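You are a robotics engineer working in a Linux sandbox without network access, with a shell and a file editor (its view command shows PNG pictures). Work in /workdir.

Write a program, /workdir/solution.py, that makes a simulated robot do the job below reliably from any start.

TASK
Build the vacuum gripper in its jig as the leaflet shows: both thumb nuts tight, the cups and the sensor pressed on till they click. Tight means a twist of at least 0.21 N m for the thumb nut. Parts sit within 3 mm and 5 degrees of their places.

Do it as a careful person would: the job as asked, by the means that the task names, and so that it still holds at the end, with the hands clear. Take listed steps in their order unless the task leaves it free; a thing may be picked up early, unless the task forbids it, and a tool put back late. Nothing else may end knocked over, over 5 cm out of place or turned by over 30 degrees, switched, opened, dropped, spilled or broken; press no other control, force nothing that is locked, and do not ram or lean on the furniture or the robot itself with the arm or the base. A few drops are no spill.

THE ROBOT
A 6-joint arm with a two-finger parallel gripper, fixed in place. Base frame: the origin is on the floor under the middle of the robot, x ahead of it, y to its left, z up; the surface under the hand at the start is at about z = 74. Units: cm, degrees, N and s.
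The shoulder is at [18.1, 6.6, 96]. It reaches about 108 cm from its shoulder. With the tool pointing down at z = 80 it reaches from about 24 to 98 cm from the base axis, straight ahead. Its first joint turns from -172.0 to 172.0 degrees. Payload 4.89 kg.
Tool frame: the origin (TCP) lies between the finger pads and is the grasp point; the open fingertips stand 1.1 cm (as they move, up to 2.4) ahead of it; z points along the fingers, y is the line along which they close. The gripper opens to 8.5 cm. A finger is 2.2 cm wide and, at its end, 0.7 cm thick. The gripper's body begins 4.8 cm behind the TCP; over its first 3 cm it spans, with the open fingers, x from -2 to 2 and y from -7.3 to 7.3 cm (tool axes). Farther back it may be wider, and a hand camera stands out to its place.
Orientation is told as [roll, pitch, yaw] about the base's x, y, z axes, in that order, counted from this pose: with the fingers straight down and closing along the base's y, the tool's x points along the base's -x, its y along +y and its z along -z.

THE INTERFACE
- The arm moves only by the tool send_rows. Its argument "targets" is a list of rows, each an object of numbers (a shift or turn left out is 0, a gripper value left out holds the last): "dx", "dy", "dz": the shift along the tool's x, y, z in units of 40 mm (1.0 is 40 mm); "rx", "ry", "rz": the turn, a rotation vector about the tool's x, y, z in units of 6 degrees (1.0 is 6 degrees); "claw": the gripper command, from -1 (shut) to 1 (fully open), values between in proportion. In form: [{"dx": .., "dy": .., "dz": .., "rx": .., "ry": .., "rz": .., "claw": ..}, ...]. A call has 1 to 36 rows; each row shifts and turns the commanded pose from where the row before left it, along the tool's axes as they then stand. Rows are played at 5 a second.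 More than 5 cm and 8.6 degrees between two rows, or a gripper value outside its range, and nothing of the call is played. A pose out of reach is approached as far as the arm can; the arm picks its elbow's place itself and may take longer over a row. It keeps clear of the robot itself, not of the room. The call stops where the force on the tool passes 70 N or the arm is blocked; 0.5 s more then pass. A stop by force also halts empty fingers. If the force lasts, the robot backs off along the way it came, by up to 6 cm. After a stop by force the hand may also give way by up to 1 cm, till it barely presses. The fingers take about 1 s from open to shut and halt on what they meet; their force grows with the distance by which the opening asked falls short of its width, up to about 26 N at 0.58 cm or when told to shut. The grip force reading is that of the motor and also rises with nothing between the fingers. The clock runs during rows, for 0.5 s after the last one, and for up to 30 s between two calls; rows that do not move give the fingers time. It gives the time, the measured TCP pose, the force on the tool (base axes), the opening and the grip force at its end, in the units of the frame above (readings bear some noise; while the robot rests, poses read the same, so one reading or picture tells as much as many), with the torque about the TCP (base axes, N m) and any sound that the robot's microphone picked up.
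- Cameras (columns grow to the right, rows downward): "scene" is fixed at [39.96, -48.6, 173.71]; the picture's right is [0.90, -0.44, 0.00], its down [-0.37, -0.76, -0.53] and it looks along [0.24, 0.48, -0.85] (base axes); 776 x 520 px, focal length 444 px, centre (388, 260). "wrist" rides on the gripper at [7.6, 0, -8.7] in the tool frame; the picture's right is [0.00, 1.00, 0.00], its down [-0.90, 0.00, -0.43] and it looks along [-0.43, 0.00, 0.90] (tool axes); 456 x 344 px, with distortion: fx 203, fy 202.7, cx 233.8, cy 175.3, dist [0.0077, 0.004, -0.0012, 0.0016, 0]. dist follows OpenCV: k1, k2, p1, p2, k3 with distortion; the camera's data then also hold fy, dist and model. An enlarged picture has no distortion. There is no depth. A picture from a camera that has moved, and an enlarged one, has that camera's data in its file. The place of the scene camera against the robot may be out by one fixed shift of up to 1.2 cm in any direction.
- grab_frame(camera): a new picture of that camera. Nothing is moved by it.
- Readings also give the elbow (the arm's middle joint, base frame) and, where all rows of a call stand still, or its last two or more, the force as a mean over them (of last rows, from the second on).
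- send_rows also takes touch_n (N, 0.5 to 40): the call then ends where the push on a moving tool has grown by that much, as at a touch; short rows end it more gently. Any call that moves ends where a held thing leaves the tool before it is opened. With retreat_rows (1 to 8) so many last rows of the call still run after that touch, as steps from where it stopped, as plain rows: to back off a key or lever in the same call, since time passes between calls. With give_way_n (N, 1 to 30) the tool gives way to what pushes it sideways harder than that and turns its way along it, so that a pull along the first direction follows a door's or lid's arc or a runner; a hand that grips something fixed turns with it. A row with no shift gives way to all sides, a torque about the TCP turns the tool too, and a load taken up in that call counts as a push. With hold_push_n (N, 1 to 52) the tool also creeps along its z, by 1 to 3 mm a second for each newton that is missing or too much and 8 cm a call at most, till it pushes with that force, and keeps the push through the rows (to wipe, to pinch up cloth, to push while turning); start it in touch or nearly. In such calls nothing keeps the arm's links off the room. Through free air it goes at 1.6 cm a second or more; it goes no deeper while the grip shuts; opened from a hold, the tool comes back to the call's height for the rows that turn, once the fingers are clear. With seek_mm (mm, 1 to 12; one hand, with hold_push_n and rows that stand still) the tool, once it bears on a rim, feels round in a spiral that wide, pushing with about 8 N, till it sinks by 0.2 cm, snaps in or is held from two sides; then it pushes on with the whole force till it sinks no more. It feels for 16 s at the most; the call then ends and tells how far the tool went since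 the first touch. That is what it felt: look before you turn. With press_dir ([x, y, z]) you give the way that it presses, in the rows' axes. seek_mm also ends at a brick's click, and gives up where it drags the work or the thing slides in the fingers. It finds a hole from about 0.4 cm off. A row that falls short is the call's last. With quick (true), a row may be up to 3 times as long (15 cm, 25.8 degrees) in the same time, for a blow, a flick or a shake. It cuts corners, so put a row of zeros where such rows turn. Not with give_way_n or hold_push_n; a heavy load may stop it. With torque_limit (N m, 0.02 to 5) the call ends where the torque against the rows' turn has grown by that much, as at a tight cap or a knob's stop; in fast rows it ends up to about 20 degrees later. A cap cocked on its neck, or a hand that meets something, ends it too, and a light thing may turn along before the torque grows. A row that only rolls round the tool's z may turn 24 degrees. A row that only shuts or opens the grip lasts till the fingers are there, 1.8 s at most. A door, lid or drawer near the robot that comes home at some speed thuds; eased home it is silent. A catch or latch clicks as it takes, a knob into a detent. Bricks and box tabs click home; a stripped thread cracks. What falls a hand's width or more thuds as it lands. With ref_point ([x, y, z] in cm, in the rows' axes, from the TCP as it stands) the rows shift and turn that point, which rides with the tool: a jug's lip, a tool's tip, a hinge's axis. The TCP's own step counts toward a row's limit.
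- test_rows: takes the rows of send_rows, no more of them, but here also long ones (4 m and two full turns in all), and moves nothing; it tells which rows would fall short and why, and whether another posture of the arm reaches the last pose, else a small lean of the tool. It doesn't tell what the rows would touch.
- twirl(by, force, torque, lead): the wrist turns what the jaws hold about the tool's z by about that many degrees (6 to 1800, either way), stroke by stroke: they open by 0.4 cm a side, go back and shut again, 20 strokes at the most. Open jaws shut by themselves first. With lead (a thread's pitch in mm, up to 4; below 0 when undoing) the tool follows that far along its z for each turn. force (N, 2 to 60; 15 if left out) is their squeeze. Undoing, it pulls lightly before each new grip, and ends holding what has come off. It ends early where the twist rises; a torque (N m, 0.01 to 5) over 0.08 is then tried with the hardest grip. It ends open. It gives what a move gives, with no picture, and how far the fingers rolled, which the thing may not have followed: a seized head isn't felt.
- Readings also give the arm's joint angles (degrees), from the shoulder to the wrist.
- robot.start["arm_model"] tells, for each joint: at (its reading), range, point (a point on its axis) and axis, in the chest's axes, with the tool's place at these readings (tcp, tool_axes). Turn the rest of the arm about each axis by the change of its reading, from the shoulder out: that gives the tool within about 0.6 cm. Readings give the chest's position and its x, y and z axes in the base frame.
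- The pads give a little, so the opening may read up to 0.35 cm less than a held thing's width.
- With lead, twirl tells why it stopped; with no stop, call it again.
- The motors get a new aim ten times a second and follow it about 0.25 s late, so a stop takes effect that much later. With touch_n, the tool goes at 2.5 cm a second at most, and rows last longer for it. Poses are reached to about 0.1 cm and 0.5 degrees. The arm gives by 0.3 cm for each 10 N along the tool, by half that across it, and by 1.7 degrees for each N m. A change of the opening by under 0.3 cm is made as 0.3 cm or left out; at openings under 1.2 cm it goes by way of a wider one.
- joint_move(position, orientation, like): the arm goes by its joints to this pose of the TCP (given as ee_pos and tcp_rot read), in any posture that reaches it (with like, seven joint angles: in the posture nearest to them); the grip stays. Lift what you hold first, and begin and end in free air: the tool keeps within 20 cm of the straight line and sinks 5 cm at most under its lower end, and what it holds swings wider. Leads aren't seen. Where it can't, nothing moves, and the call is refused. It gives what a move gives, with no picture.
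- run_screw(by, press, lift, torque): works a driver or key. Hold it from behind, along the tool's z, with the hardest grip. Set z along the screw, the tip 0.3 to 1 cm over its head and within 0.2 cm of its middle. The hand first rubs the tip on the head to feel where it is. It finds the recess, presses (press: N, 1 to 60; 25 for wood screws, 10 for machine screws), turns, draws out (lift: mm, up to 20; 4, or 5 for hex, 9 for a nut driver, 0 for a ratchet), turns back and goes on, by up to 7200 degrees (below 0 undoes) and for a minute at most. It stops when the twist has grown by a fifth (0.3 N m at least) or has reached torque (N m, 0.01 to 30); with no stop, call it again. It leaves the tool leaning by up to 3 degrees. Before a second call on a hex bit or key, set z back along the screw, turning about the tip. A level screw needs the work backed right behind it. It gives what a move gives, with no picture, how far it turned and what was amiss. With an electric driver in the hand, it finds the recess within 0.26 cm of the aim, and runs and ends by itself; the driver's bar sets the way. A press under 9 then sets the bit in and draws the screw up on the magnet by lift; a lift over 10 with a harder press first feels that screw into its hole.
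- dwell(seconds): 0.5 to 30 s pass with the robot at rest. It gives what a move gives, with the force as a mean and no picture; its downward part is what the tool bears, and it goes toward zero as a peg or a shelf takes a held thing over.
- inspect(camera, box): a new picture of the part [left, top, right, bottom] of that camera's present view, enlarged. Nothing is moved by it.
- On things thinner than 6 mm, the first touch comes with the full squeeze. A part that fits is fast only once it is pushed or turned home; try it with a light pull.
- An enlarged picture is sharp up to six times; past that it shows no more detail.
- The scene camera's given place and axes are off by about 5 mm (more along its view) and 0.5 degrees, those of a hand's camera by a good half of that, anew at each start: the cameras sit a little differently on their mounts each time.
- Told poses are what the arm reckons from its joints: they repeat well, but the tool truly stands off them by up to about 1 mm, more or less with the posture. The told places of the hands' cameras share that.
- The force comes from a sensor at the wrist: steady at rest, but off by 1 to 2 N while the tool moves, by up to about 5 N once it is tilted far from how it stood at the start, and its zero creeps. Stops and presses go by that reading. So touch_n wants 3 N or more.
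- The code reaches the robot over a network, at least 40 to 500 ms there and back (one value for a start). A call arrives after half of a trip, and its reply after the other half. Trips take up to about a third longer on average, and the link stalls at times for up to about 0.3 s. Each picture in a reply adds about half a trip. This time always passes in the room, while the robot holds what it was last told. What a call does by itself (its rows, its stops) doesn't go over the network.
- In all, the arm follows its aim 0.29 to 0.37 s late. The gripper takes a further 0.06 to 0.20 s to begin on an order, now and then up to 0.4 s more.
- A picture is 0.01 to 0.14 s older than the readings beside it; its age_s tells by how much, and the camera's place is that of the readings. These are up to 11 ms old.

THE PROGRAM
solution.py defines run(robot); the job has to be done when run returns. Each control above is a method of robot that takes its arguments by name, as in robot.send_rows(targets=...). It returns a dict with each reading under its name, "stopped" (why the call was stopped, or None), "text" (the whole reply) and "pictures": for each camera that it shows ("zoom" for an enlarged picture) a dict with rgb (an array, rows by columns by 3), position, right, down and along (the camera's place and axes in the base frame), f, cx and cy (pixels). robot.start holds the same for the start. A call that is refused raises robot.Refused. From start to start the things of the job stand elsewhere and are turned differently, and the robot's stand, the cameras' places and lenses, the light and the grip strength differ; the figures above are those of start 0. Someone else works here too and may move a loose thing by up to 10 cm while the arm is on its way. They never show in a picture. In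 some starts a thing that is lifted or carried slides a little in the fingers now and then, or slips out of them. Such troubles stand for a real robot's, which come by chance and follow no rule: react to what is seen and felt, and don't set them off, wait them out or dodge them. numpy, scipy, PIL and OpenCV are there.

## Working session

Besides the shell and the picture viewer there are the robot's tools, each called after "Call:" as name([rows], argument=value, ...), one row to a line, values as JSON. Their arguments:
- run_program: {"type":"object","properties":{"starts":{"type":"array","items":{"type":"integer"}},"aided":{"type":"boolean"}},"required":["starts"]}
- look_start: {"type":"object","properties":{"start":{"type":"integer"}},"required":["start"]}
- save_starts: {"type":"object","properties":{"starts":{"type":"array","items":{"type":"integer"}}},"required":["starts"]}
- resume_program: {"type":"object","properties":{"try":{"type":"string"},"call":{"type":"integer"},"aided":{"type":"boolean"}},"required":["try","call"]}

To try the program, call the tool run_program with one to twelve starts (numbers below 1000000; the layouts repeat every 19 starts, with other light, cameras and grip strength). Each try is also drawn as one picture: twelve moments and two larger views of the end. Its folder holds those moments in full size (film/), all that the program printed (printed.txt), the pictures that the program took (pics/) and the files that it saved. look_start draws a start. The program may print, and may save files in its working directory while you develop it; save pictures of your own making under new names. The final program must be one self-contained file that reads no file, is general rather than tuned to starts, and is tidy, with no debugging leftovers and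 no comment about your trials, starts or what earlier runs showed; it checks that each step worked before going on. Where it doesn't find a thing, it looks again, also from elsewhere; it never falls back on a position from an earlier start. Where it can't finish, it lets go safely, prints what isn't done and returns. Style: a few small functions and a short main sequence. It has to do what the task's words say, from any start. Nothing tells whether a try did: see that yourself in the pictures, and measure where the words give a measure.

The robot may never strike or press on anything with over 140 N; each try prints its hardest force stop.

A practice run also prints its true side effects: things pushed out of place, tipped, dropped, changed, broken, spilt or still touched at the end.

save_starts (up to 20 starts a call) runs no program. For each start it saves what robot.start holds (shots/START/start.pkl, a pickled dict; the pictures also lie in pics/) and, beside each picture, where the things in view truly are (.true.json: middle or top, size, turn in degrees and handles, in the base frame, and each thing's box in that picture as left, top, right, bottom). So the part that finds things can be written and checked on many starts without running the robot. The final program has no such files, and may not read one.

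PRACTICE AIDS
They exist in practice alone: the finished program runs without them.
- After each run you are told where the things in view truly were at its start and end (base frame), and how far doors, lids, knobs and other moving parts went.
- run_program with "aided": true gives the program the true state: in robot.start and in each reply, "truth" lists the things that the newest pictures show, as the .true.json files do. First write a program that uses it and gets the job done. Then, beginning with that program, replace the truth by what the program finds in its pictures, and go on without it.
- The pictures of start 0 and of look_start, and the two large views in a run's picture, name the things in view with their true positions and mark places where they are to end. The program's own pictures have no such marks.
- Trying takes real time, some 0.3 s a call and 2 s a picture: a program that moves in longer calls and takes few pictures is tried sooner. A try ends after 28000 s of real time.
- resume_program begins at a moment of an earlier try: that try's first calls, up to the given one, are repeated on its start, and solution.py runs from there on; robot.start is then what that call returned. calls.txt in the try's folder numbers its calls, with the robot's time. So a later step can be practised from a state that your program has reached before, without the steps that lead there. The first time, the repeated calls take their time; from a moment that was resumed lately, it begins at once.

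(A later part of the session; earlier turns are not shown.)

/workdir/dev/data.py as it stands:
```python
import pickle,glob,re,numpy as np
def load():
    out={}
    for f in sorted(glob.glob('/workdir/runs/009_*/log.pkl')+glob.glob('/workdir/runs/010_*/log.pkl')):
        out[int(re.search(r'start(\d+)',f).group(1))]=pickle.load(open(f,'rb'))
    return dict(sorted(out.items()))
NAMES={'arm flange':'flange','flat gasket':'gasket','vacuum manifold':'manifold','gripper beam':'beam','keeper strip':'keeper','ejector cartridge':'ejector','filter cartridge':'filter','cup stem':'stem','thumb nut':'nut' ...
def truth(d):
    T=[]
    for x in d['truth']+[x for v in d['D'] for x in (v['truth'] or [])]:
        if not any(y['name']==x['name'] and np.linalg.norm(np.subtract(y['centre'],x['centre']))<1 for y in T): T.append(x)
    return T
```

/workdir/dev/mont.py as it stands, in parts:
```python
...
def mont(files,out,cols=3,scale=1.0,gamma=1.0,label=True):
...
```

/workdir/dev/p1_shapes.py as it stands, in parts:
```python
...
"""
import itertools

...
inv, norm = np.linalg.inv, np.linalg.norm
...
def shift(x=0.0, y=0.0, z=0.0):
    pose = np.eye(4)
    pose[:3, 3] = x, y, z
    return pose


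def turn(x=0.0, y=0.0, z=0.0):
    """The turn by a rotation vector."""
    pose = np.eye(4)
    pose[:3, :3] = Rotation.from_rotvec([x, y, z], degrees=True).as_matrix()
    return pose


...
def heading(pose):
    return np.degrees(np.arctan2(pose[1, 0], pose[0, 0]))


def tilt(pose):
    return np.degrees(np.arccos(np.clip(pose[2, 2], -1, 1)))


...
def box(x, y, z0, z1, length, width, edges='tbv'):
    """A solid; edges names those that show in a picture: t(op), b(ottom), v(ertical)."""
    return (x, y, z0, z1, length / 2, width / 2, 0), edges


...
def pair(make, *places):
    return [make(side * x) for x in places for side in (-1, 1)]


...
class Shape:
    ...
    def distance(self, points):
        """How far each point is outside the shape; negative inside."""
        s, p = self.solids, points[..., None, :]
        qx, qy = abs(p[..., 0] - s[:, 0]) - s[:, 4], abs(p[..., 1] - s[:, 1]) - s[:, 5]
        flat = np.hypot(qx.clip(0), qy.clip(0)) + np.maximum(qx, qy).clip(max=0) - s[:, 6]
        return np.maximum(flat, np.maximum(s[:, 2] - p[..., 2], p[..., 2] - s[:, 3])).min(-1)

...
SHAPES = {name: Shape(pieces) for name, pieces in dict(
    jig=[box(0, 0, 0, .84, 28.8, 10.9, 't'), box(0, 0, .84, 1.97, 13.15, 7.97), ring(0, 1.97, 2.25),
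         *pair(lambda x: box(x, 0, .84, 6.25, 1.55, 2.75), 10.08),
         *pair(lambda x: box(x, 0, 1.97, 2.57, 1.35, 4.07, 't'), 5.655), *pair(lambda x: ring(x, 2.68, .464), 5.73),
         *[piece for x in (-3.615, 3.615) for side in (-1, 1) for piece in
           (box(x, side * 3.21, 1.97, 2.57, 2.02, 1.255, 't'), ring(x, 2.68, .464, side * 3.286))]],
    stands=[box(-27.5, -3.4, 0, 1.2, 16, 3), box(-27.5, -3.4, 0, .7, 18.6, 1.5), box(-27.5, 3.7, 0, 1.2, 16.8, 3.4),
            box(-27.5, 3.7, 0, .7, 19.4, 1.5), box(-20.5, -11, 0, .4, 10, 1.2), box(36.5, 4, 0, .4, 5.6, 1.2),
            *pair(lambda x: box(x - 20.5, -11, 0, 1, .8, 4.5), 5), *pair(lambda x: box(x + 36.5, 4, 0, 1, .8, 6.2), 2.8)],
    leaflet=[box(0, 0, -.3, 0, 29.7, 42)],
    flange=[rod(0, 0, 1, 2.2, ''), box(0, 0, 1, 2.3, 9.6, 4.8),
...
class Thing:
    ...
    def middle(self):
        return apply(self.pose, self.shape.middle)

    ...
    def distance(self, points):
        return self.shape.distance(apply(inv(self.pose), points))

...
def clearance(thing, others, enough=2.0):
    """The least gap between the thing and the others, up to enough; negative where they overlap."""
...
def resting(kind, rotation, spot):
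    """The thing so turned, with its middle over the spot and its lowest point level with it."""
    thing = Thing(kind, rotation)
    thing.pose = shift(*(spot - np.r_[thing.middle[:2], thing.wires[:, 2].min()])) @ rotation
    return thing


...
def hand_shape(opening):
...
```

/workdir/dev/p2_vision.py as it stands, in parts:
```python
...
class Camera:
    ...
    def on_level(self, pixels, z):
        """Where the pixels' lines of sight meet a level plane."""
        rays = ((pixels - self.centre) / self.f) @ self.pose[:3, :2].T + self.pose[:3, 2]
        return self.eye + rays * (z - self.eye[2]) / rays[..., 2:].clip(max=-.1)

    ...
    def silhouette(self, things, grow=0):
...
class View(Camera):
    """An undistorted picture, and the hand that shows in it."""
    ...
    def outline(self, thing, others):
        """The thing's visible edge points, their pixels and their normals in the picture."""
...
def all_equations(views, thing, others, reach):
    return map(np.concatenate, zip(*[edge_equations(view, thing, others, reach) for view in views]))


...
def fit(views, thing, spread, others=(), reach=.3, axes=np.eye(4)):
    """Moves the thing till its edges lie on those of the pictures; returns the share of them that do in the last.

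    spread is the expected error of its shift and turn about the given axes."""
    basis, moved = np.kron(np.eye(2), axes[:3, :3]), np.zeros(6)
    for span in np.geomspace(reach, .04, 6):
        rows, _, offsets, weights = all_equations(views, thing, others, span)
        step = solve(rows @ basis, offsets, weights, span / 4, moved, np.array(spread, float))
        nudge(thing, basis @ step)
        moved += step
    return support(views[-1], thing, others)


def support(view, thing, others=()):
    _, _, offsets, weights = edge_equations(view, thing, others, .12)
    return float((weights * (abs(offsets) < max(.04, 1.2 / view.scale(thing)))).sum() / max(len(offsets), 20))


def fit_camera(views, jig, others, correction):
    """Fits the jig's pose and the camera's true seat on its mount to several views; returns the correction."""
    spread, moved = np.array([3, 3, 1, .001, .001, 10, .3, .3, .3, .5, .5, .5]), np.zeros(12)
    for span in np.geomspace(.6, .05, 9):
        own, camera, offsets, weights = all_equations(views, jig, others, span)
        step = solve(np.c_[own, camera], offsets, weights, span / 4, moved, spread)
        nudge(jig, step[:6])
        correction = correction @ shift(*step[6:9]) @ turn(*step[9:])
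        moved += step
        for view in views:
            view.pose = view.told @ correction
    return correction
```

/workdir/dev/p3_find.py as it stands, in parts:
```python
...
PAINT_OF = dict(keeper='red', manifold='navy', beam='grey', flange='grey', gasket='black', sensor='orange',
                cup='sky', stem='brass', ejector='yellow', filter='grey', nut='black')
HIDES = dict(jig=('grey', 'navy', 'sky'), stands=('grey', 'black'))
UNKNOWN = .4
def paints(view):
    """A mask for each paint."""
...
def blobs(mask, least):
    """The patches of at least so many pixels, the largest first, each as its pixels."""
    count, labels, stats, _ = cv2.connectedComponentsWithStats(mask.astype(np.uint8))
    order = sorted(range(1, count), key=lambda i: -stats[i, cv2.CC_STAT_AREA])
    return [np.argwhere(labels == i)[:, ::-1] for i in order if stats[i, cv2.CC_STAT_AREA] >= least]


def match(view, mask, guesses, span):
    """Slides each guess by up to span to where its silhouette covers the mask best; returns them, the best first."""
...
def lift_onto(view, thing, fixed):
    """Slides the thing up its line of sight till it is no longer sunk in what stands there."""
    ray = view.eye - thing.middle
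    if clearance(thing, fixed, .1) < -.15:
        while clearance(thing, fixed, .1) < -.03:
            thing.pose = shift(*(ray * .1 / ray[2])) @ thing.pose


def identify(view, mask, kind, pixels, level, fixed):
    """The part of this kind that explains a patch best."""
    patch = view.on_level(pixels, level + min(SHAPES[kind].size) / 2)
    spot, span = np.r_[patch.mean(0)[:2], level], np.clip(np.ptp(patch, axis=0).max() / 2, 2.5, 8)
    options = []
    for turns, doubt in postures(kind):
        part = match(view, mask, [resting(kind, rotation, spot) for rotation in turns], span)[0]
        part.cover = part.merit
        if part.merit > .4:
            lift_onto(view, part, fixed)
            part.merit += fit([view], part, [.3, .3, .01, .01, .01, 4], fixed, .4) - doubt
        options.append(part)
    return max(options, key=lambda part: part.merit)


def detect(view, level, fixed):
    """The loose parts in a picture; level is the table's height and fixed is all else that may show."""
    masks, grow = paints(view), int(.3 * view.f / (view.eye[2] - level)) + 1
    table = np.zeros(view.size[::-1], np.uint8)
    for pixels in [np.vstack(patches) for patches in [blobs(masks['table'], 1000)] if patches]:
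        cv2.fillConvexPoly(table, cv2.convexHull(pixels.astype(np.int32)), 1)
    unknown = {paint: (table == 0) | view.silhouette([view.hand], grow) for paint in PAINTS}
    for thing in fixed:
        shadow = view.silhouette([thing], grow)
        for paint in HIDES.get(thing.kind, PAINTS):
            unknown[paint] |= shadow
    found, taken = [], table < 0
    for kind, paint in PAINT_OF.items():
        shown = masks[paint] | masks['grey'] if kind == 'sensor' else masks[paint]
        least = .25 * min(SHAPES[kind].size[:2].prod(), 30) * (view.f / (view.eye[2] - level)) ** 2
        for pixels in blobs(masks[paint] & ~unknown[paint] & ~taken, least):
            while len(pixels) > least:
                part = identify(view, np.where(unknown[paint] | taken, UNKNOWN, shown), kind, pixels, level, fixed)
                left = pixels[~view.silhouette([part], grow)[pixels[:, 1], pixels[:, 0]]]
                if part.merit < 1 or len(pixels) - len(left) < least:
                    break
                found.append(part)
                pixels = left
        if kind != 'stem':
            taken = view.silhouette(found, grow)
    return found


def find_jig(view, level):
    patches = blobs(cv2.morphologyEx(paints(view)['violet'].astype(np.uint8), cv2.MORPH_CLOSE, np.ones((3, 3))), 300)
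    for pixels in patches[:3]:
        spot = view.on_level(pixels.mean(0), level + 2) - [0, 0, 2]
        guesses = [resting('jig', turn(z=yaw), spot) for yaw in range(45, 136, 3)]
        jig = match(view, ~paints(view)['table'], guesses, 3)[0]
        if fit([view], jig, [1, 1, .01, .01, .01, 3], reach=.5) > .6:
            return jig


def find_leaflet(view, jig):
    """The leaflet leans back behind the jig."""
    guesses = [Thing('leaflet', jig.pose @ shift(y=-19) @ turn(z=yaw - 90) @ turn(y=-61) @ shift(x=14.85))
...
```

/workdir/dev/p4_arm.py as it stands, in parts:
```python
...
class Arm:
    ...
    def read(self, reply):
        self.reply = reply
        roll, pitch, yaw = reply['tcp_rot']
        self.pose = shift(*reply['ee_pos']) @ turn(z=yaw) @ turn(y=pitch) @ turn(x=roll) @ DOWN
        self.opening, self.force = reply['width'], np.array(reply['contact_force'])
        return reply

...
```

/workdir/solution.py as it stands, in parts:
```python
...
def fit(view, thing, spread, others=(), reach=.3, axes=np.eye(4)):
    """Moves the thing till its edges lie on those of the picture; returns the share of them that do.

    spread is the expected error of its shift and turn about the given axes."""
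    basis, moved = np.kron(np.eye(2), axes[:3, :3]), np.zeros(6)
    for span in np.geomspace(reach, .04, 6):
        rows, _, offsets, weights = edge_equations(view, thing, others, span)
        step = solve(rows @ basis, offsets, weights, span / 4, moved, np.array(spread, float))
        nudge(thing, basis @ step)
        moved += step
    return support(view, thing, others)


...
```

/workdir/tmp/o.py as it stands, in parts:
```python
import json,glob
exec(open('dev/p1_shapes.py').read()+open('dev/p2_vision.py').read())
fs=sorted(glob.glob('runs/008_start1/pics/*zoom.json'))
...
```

```bash
cd /workdir && python3 - <<'E'
s=open('dev/p1_shapes.py').read()
a=s.index('    stands=[');b=s.index('    leaflet=')
s=s[:a]+'''    racks=[box(-27.5, -3.4, 0, 1.2, 16, 3), box(-27.5, -3.4, 0, .7, 18.6, 1.5),
           box(-27.5, 3.7, 0, 1.2, 16.8, 3.4), box(-27.5, 3.7, 0, .7, 19.4, 1.5)],
    rests=[box(-20.5, -11, 0, .4, 10, 1.2), *pair(lambda x: box(x - 20.5, -11, 0, 1, .8, 4.5), 5),
           box(36.5, 4, 0, .4, 5.6, 1.2), *pair(lambda x: box(x + 36.5, 4, 0, 1, .8, 6.2), 2.8)],
'''+s[b:]
s=s.replace("leaflet=[box(0, 0, -.3, 0, 29.7, 42)]","leaflet=[box(14.85, 0, -.3, 0, 29.7, 42, 't')]").replace("import itertools","import copy\nimport itertools")
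open('dev/p1_shapes.py','w').write(s)
s=open('dev/p3_find.py').read()
s=s.replace("HIDES = dict(jig=('grey', 'navy', 'sky'), stands=('grey', 'black'))","LOOKS_LIKE = dict(jig=('manifold', 'beam', 'flange', 'filter'), racks=('gasket', 'nut', 'filter'), rests=('nut', 'filter'))")
a=s.index('def detect(');
s=s[:a]+'''def detect(view, level, fixed):
    """What may be loose parts in a picture; level is the table's height and fixed is all else that may show."""
    masks, scale = paints(view), view.f / (view.eye[2] - level)
    grow, table = int(.25 * scale) + 1, np.zeros(view.size[::-1], np.uint8)
    patches = blobs(masks['table'], 1000)
    if patches:
        cv2.fillConvexPoly(table, cv2.convexHull(np.vstack(patches).astype(np.int32)), 1)
    shadows = [(thing.kind, view.silhouette([thing], grow)) for thing in (view.hand, *fixed)]
    found = []
    for kind, paint in PAINT_OF.items():
        unknown = np.any([table == 0, view.silhouette([part for part in found if part.kind != 'stem'], grow),
                          *(shadow for other, shadow in shadows if kind in LOOKS_LIKE.get(other, PAINT_OF))], axis=0)
        mask = np.where(unknown, UNKNOWN, masks[paint] | masks['grey'] & (kind == 'sensor'))
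        least = .25 * min(SHAPES[kind].size[:2].prod(), 30) * scale ** 2
        for pixels in blobs(masks[paint] & ~unknown, least):
            while len(pixels) > least:
                part = identify(view, mask, kind, pixels, level, fixed)
                covered = view.silhouette([part], grow)
                left = pixels[~covered[pixels[:, 1], pixels[:, 0]]]
                if part.merit < 1.1 or len(pixels) - len(left) < least:
                    break
                part.olive = (masks['brass'] & ~masks['yellow'])[view.silhouette([part])].mean()
                found.append(part)
                pixels, mask[covered] = left, UNKNOWN
    return found


def merge(known, found):
    """Of parts that would fill the same space, keeps the best seen."""
    kept = []
    for part in sorted(known + found, key=lambda part: -part.merit):
        if clearance(part, kept, .1) > -.1 and all(norm(part.middle - other.middle) > 1.1 for other in kept):
            kept.append(part)
    return kept


def find_jig(view, level):
    masks = paints(view)
    for pixels in blobs(cv2.morphologyEx(masks['violet'].astype(np.uint8), cv2.MORPH_CLOSE, np.ones((3, 3))), 300)[:3]:
        spot = view.on_level(pixels.mean(0), level + 2) - [0, 0, 2]
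        jig = match(view, ~masks['table'], [resting('jig', turn(z=yaw), spot) for yaw in range(45, 136, 3)], 3)[0]
        if fit([view], jig, [1, 1, .01, .01, .01, 3], reach=.5) > .6:
            return jig


def find_leaflet(views, jig):
    """The leaflet leans back behind the jig; its outline is sought against the table, without its print."""
    blanks = [copy.copy(view) for view in views]
    for view in blanks:
        view.image = cv2.GaussianBlur(np.dstack([paints(view)['table'].astype(np.float32) * 50] * 3), (0, 0), 1)
    leaflet = Thing('leaflet', jig.pose @ shift(y=-19) @ turn(z=-90) @ turn(y=-61))
    fit(blanks, leaflet, [4, 4, .01, .01, .01, 8], reach=4)
    return leaflet
'''
open('dev/p3_find.py','w').write(s)
E
cat > tmp/det.py <<'E'
import sys,time;sys.path.insert(0,'dev')
import data,mont,pickle
exec(''.join(open(f'dev/{f}.py').read() for f in('p1_shapes','p2_vision','p3_find')))
A=data.load();C=pickle.load(open('tmp/cal.pkl','rb'));R={};ims=[]
COUNT=dict(ejector=2,stem=4,nut=2,cup=4)
def judge(p,T):
    m=[i for i,x in enumerate(T) if data.NAMES[x['name']]==p.kind and norm(p.middle-x['centre'])<1.2 and abs(tilt(p.pose)-x['tilt'])<25]
    return m[0] if m else -1 if p.kind in('cup','sensor') and tilt(p.pose)<5 else None
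for k,d in A.items():
    if len(sys.argv)>1 and str(k) not in sys.argv[1:]: continue
    t0=time.time()
    Vs=[View(v['pic'],np.eye(4),Thing('hand',v['pose'],hand_shape(8.5))) for v in d['D']]
    jig=find_jig(Vs[0],74);leaf=find_leaflet(Vs,jig)
    fixed=[jig,Thing('racks',jig.pose),Thing('rests',jig.pose),leaf]
    T=data.truth(d);good=[];bad=[];known=[]
    for vi,V in enumerate(Vs[2:]):
        found=detect(V,74,fixed);known=merge(known,found)
        for p in found:
            p.rec=(p.kind,vi,p.middle.round(1).tolist(),round(tilt(p.pose)),round(p.cover,2),round(p.merit,2),round(float(p.olive),2))
            (bad if judge(p,T) is None else good).append(p.rec)
    hit=[judge(p,T) for p in known]
    print(k,'%.1fs'%(time.time()-t0),(leaf.pose-jig.pose)[:2,3].round(1),round(heading(leaf.pose),1),len(known),'missed',[(T[i]['name'],T[i]['centre']) for i in range(len(T)) if i not in hit],'bad',[p.rec for p,h in zip(known,hit) if h is None])
    R[k]=(good,bad)
for kind in PAINT_OF:
    g=np.array([r[4:] for k in R for r in R[k][0] if r[0]==kind]);b=np.array([r[4:] for k in R for r in R[k][1] if r[0]==kind]).reshape(-1,3)
    print(kind,len(g),np.percentile(g,[2,15,50,98],axis=0).T.round(2).tolist() if len(g) else '','bad',len(b),np.percentile(b,[5,50,100],axis=0).T.round(2).tolist() if len(b) else '')
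E
python3 tmp/det.py
```

```text
0 4.7s [19.7  1. ] 0.2 20 missed [] bad [('gasket', 2, [68.2, 39.3, 74.2], 0, 0.84, 1.67, 0.0)]
1 4.8s [15.9  2.9] 3.4 20 missed [('cup stem', [54.0, -12.5, 76.2])] bad [('ejector', 1, [53.9, -12.1, 75.6], 0, 0.82, 1.65, 0.09), ('keeper', 7, [82.9, -21.9, 75.3], 0, 0.51, 1.15, 0.0)]
2 5.2s [19.2 -0.3] 2.1 19 missed [] bad []
3 4.8s [17.3  2.8] 0.1 20 missed [('gripper beam', [91.9, 21.5, 74.6])] bad [('beam', 4, [91.2, 22.5, 77.1], 0, 0.64, 1.16, 0.0), ('filter', 7, [90.0, -37.5, 74.6], 90, 0.44, 1.12, 0.0)]
4 5.1s [19.2 -0.7] -0.8 21 missed [] bad [('keeper', 7, [89.6, -11.6, 75.3], 0, 0.65, 1.25, 0.0)]
5 5.4s [18.4  2.6] -0.5 20 missed [] bad [('keeper', 6, [88.2, -7.0, 75.3], 0, 0.63, 1.29, 0.0)]
6 4.9s [18.6  1.9] 3.7 19 missed [('cup stem', [62.3, -13.3, 76.2])] bad [('ejector', 1, [62.6, -13.8, 75.6], 0, 0.81, 1.56, 0.04)]
7 4.1s [19.2 -0.6] 0.4 19 missed [('keeper strip', [85.7, -25.2, 75.0])] bad [('keeper', 6, [85.9, -25.1, 75.3], 0, 0.74, 1.65, 0.0)]
8 5.9s [18.1 -0.9] 0.7 20 missed [] bad [('keeper', 7, [84.2, -32.3, 75.3], 0, 0.62, 1.21, 0.0)]
9 4.8s [17.8  0.2] 0.7 19 missed [] bad [('keeper', 7, [83.5, -32.4, 75.3], 0, 0.55, 1.22, 0.0)]
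10 5.2s [19.5 -2.6] -0.6 20 missed [] bad [('keeper', 7, [88.2, -24.0, 75.3], 0, 0.61, 1.18, 0.0)]
11 5.5s [16.4 -3.1] -2.0 19 missed [] bad []
12 5.4s [17.3  3.1] 2.5 20 missed [] bad [('keeper', 6, [93.5, -26.6, 75.3], 0, 0.7, 1.28, 0.0)]
13 5.0s [16.4 -2.5] -1.9 19 missed [] bad []
17 4.8s [18.9  1.2] 0.9 20 missed [] bad [('keeper', 7, [88.3, -17.3, 75.3], 0, 0.63, 1.26, 0.0)]
18 4.5s [18.2 -0.3] 0.1 21 missed [] bad [('keeper', 6, [87.0, -18.1, 75.3], 0, 0.74, 1.39, 0.0), ('beam', 5, [83.5, 37.1, 74.6], 0, 0.6, 1.24, 0.0)]
keeper 17 [[0.52, 0.61, 0.76, 0.83], [1.26, 1.45, 1.7, 1.82], [0.0, 0.0, 0.0, 0.0]] bad 12 [[0.53, 0.62, 0.74], [1.17, 1.25, 1.65], [0.0, 0.0, 0.0]]
manifold 29 [[0.53, 0.62, 0.78, 0.84], [1.34, 1.57, 1.72, 1.83], [0.0, 0.0, 0.0, 0.0]] bad 0 
beam 22 [[0.45, 0.59, 0.78, 0.89], [1.26, 1.39, 1.58, 1.86], [0.0, 0.0, 0.0, 0.0]] bad 5 [[0.61, 0.64, 0.75], [1.13, 1.24, 1.4], [0.0, 0.0, 0.0]]
flange 23 [[0.52, 0.62, 0.84, 0.91], [1.37, 1.57, 1.71, 1.87], [0.0, 0.0, 0.0, 0.0]] bad 0 
gasket 31 [[0.76, 0.79, 0.8, 0.9], [1.64, 1.72, 1.75, 1.81], [0.0, 0.0, 0.0, 0.0]] bad 1 [[0.84, 0.84, 0.84], [1.67, 1.67, 1.67], [0.0, 0.0, 0.0]]
sensor 23 [[0.52, 0.56, 0.65, 0.74], [1.23, 1.43, 1.6, 1.7], [0.03, 0.04, 0.07, 0.11]] bad 1 [[0.55, 0.55, 0.55], [1.11, 1.11, 1.11], [0.07, 0.07, 0.07]]
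cup 116 [[0.47, 0.83, 0.89, 0.94], [1.32, 1.68, 1.8, 1.93], [0.0, 0.0, 0.0, 0.0]] bad 0 
stem 115 [[0.54, 0.78, 0.83, 0.88], [1.39, 1.64, 1.73, 1.85], [0.08, 0.19, 0.32, 0.54]] bad 56 [[0.64, 0.71, 0.87], [1.13, 1.25, 1.44], [0.03, 0.08, 0.2]]
ejector 57 [[0.6, 0.79, 0.84, 0.89], [1.31, 1.68, 1.75, 1.84], [0.01, 0.02, 0.05, 0.13]] bad 81 [[0.4, 0.52, 0.82], [1.12, 1.36, 1.66], [0.04, 0.29, 0.42]]
filter 27 [[0.55, 0.72, 0.83, 0.89], [1.42, 1.63, 1.72, 1.83], [0.0, 0.0, 0.0, 0.0]] bad 9 [[0.45, 0.51, 0.6], [1.11, 1.13, 1.34], [0.0, 0.0, 0.0]]
nut 55 [[0.51, 0.55, 0.61, 0.72], [1.38, 1.49, 1.56, 1.71], [0.0, 0.0, 0.0, 0.0]] bad 2 [[0.62, 0.66, 0.71], [1.2, 1.32, 1.44], [0.0, 0.0, 0.0]]
```

```bash
cd /workdir && cat > tmp/lf2.py <<'E'
import sys,time;sys.path.insert(0,'dev')
import data,mont,pickle
exec(''.join(open(f'dev/{f}.py').read() for f in('p1_shapes','p2_vision','p3_find')))
A=data.load();ims=[]
for k in (1,11):
    Vs=[View(v['pic'],np.eye(4),Thing('hand',v['pose'],hand_shape(8.5))) for v in A[k]['D']]
    jig=find_jig(Vs[0],74);leaf=find_leaflet(Vs,jig)
    for V in (Vs[0],Vs[7],Vs[8],Vs[9]):
        im=V.image[:,:,::-1].clip(0,255).astype(np.uint8).copy();im[paints(V)['table']]//=3
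        for u in V.outline(leaf,[])[1]: cv2.circle(im,tuple(np.round(u).astype(int).tolist()),1,(0,0,255),-1)
        ims.append(im)
mont.mont(ims,'tmp/v.png',4,.9)
E
python3 tmp/lf2.py
```

```text
(no output)
```

View /workdir/tmp/v.png

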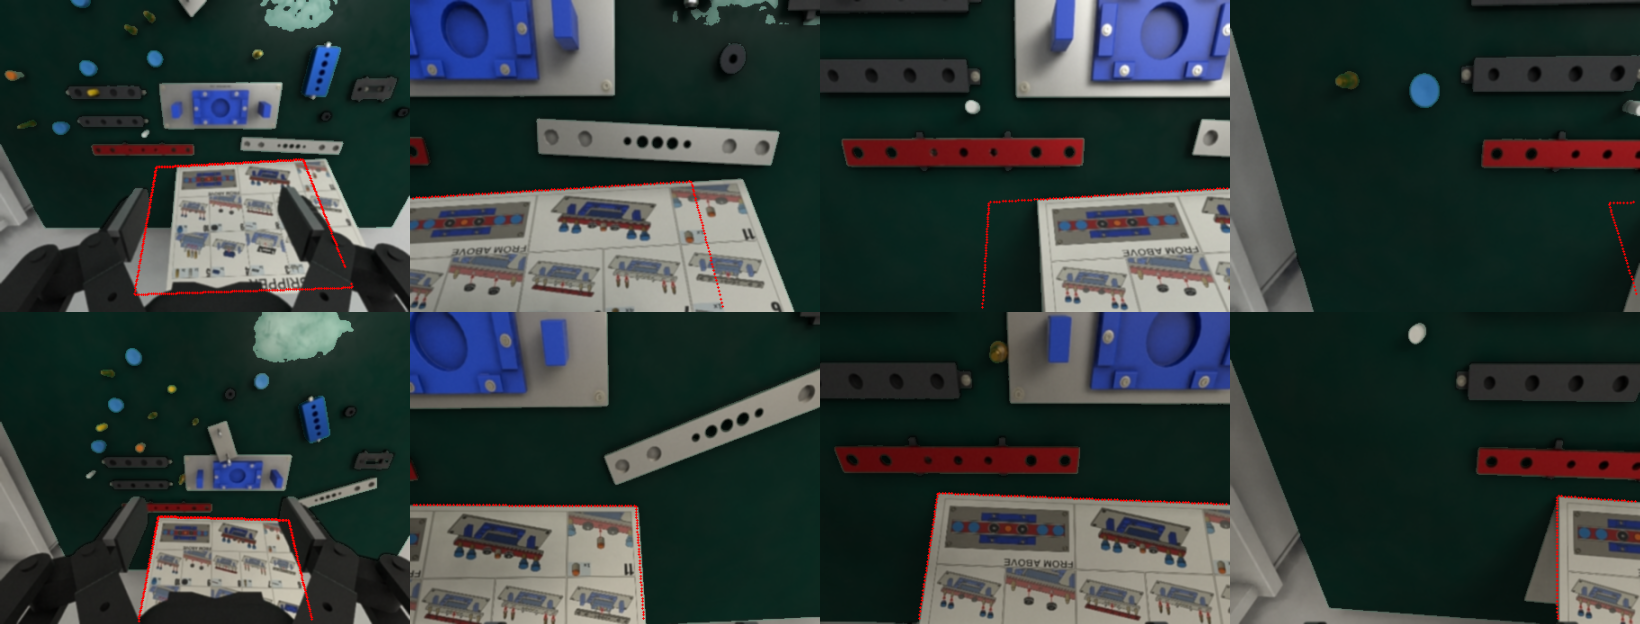

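```bash
cd /workdir && python3 - <<'E'
s=open('dev/p3_find.py').read()
a=s.index("    leaflet = Thing('leaflet'")
s=s[:a]+'''    guesses = [Thing('leaflet', jig.pose @ shift(x, y) @ turn(z=-90) @ turn(y=-61))
               for x in (-10, -5, 0, 5, 10) for y in (-16, -21)]
    return max(guesses, key=lambda guess: fit(blanks, guess, [4, 4, .01, .01, .01, 8], reach=4))
'''
s=s.replace("np.clip(np.ptp(patch, axis=0).max() / 2, 2.5, 8)","np.clip(np.ptp(patch, axis=0).max() / 2, size[0] / 3 + 1.5, 11)").replace("    patch = view.on_level(pixels, level + min(SHAPES[kind].size) / 2)","    size = SHAPES[kind].size\n    patch = view.on_level(pixels, level + min(size) / 2)")
s=s.replace('''    if clearance(thing, fixed, .1) < -.15:
        while clearance(thing, fixed, .1) < -.03:''','''    if clearance(thing, fixed, .1) < -min(thing.shape.size[2] / 8, .2):
        while clearance(thing, fixed, .1) < -.02:''')
s=s.replace("lift_onto(view, part, fixed)","lift_onto(view, part, [thing for thing in fixed if thing.kind != 'leaflet'])")
s=s.replace("all(norm(part.middle - other.middle) > 1.1 for other in kept)","all(other.distance(part.middle) > .4 for other in kept)")
open('dev/p3_find.py','w').write(s)
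s=open('dev/p2_vision.py').read()
s=s.replace("returns the share of them that do in the last.","returns the share of them that do.").replace("return support(views[-1], thing, others)","return support(views, thing, others)")
a=s.index('def support(');b=s.index('def fit_camera')
s=s[:a]+'''def support(views, thing, others=()):
    _, _, offsets, weights = all_equations(views, thing, others, .12)
    limit = max(.04, 1.2 / min(view.scale(thing) for view in views))
    return float((weights * (abs(offsets) < limit)).sum() / max(len(offsets), 20))


'''+s[b:]
open('dev/p2_vision.py','w').write(s)
E
sed -i 's/find_leaflet(Vs,jig)/find_leaflet(Vs[:1],jig);l2=find_leaflet(Vs[7:9],jig)/; s/round(heading(leaf.pose),1),/round(heading(leaf.pose),1),(l2.pose-leaf.pose)[:2,3].round(1),round(heading(l2.pose),1),/' tmp/det.py; python3 tmp/det.py | head -16
```

```text
0 5.6s [19.7  1.4] 0.5 [ 0.1 -0.4] 0.2 19 missed [] bad []
1 5.7s [15.5  8.9] 3.5 [0.1 0.2] 3.4 20 missed [('cup stem', [54.0, -12.5, 76.2])] bad [('ejector', 1, [53.9, -12.1, 75.6], 0, 0.82, 1.65, 0.09)]
2 6.4s [19.1 -0.3] 2.0 [ 0.2 -0.1] 2.4 19 missed [] bad []
3 5.6s [17.3 -9.9] 0.1 [-0.1 -0.3] 0.0 19 missed [] bad []
4 6.6s [19.3 -0.8] -1.0 [-0.   0.1] -0.8 19 missed [] bad []
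5 6.8s [18.4  2.4] -0.1 [-0.1  0.6] -0.5 19 missed [('keeper strip', [88.0, -8.5, 75.3])] bad [('keeper', 6, [88.2, -7.0, 75.3], 0, 0.63, 1.29, 0.0)]
6 5.9s [18.5  4.4] 3.5 [-0.1  0.6] 3.7 19 missed [('cup stem', [62.3, -13.3, 76.2])] bad [('ejector', 1, [62.6, -13.8, 75.6], 0, 0.81, 1.56, 0.04)]
7 5.2s [19.2 -1.1] 0.5 [-0.1  0.5] 0.6 20 missed [('keeper strip', [85.7, -25.2, 75.0])] bad [('keeper', 6, [85.9, -25.1, 75.3], 0, 0.74, 1.65, 0.0)]
8 6.6s [18.2 -7. ] 0.4 [-0.1 -0.8] 0.6 19 missed [] bad []
9 5.8s [17.6  0.3] 0.2 [ 0.1 -0.2] 0.7 18 missed [] bad []
10 6.4s [19.4  2.5] -0.7 [ 0.1 -5. ] -0.6 19 missed [] bad []
11 6.8s [16.5 -3.3] -2.0 [-0.1  0.2] -2.1 20 missed [] bad []
12 6.3s [16.9  8.1] 2.3 [0.1 0.5] 2.5 19 missed [] bad []
13 5.8s [16.3 -8.4] -2.0 [-0.1 -0.6] -1.9 20 missed [] bad [('keeper', 7, [92.1, -19.9, 76.0], 33, 0.56, 1.24, 0.0)]
17 5.3s [19.1 -9.4] 0.9 [-0.1 -0.1] 0.8 19 missed [] bad []
18 5.3s [18.1 -0.4] 0.0 [0.1 0.1] 0.0 19 missed [] bad []
```

```bash
cd /workdir
grep -E "insert|seek|twirl|check|^seen" runs/008_start1/log.txt | sed -e 's/(.*|.*) F/F/' -e "s/the force on the tool changed by as much as was asked/TOUCH/" | cut -c1-330 | awk 'NR<8 || NR>20'
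```

```text
seen flange (49.29 -2.00 74.01|-0.0 0.0 131.3) 0.93
 insert [-0.    0.    0.09] F[ 0.2  0.6 -2. ] w4.80 g42 t44 ["stopped in row 6: TOUCH; the commanded pose now lies on the row's line, as far along as the tool got"]
 check (-0.06 0.03 0.12|0.0 -0.0 0.0) 0.86
seen gasket (67.85 37.88 74.98|0.0 -0.0 -88.9) 0.89
 insert [ 0.02 -0.01  0.28] F[-0.2  0.1  0.1] w4.80 g42 t75 []
 check (-0.03 0.01 0.03|-0.0 -0.0 0.0) 0.95
seen manifold (64.31 24.09 73.99|0.0 -0.0 -3.3) 0.83
 seek [0.12 0.01 0.12] F[ 0.2 -0.2 -1.6] w3.60 g43 t222 ['the tool went since the first touch: [-0.02, 0.14, -1.55]', 'stopped in row 4: it sank and bears again, or is held from two sides; the commanded pose is now the measured one']
 check (0.11 0.05 0.11|0.0 -0.0 0.1) 0.91
seen stem (54.01 -12.59 74.00|-0.0 -0.0 124.0) 0.94
 insert [ 0.03 -0.01  0.08] F[-0.5  0.1  4.4] w1.15 g43 t248 []
 check (-0.02 0.06 0.06|0.0 -0.0 -0.0) 0.85
seen stem (75.91 -46.31 74.00|0.0 0.0 -77.0) 0.94
 insert [ 0.04 -0.06  0.11] F[0.5 0.3 0.7] w1.15 g43 t273 ["stopped in row 5: TOUCH; the commanded pose now lies on the row's line, as far along as the tool got"]
 check (-0.01 -0.02 -0.01|0.0 0.0 0.0) 0.95
seen stem (60.71 9.83 74.00|-0.0 0.0 -168.0) 0.95
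 insert [-0.04  0.02  0.08] F[-0.2 -0.2  4.6] w1.15 g43 t300 []
 check (-0.01 0.05 -0.02|-0.0 -0.0 -0.0) 0.93
seen stem (56.14 -16.69 74.00|-0.0 0.0 -116.0) 0.96
 insert [-0.02 -0.02  0.11] F[ 0.6 -0.2  0.9] w1.21 g43 t329 ["stopped in row 5: TOUCH; the commanded pose now lies on the row's line, as far along as the tool got"]
 check (-0.05 0.02 -0.01|0.0 0.0 0.0) 0.95
seen keeper (82.99 -18.57 74.99|-0.0 -0.0 -89.8) 1.00
 insert [-0.04 -0.05  0.07] F[1.  0.5 5.1] w2.79 g43 t358 []
 check (-0.07 -0.01 -0.00|-0.0 -0.0 -0.0) 1.00
seen nut (74.28 28.42 74.00|0.0 -0.0 155.0) 0.75
 insert [ 0.02 -0.04  0.86] F[0.6 0.1 0.9] w2.60 g43 t386 ["stopped in row 8: TOUCH; the commanded pose now lies on the row's line, as far along as the tool got"]
 twirl [0.19 0.01 0.55] F[ 0.5 -0.4  0.1] w3.88 g0 t457 ['fingers rolled: 1150.0', 'strokes: 7']
 twirl [0.2  0.06 0.22] F[ 0.2 -0.1  0.1] w3.88 g0 t524 ['fingers rolled: 900.0', 'strokes: 6']
 twirl [ 0.19 -0.02  0.25] F[ 0.3  0.  -0.2] w3.88 g0 t551 ['fingers rolled: 139.0', 'strokes: 3', 'stopped: the twist at the wrist rose to the torque asked for']
 check (0.13 -0.05 0.01|-0.0 0.0 -0.0) 0.73
seen nut (73.38 47.11 74.00|-0.0 -0.0 -3.0) 0.79
 insert [ 0.07 -0.06  0.87] F[1.3 0.3 1.1] w2.60 g43 t584 ["stopped in row 8: TOUCH; the commanded pose now lies on the row's line, as far along as the tool got"]
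 twirl [ 0.23 -0.07  0.57] F[ 0.3 -0.1  0. ] w3.88 g0 t653 ['fingers rolled: 1150.0', 'strokes: 7']
 twirl [ 0.16 -0.02  0.23] F[ 0.3 -0.2  0.2] w3.88 g0 t718 ['fingers rolled: 900.0', 'strokes: 6']
 twirl [ 0.16 -0.03  0.18] F[ 0.3 -0.6 -0.3] w3.88 g0 t745 ['fingers rolled: 139.0', 'strokes: 3', 'stopped: the twist at the wrist rose to the torque asked for']
 check (0.10 -0.07 0.02|-0.0 0.0 -0.0) 0.74
seen cup (51.06 -25.63 74.00|0.0 0.0 112.0) 0.84
 insert [-0.1  -0.07  0.81] F[0.6 0.  1.4] w2.64 g43 t776 ["stopped in row 4: TOUCH; the commanded pose now lies on the row's line, as far along as the tool got"]
 seek [-0.02 -0.24  0.77] F[-1.1 -0.9  8.2] w2.64 g43 t794 ['the tool went since the first touch: [0.13, 0.07, 0.0]']
 check (-0.07 0.04 -0.06|-0.0 0.0 -0.0) 0.27
seen cup (63.25 -27.42 74.00|0.0 0.0 -103.0) 0.94
 insert [-0.04 -0.1   0.78] F[ 0.5 -0.2  1.3] w2.60 g43 t820 ["stopped in row 4: TOUCH; the commanded pose now lies on the row's line, as far along as the tool got"]
 seek [-0.05 -0.25  0.03] F[ 0.1 -0.4  1.7] w2.60 g43 t825 ['the tool went since the first touch: [0.19, -0.03, -0.73]', 'heard: snap', 'stopped in row 4: it sank and bears again, or is held from two sides; the commanded pose is now the measured one']
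 check (-0.08 -0.18 0.05|0.0 0.0 -0.0) 0.80
seen sensor (64.64 -44.09 74.00|-0.0 -0.0 0.0) 0.78
 insert [-0.05 -0.1   0.37] F[ 1.3 -0.4  1.2] w1.77 g42 t854 ["stopped in row 4: TOUCH; the commanded pose now lies on the row's line, as far along as the tool got"]
 seek [-0.04 -0.1   0.34] F[-1.6 -3.1  9. ] w1.77 g44 t872 ['the tool went since the first touch: [0.01, 0.02, -0.01]']
 check (-0.04 -0.06 0.38|0.0 0.0 -0.0) 0.88
```

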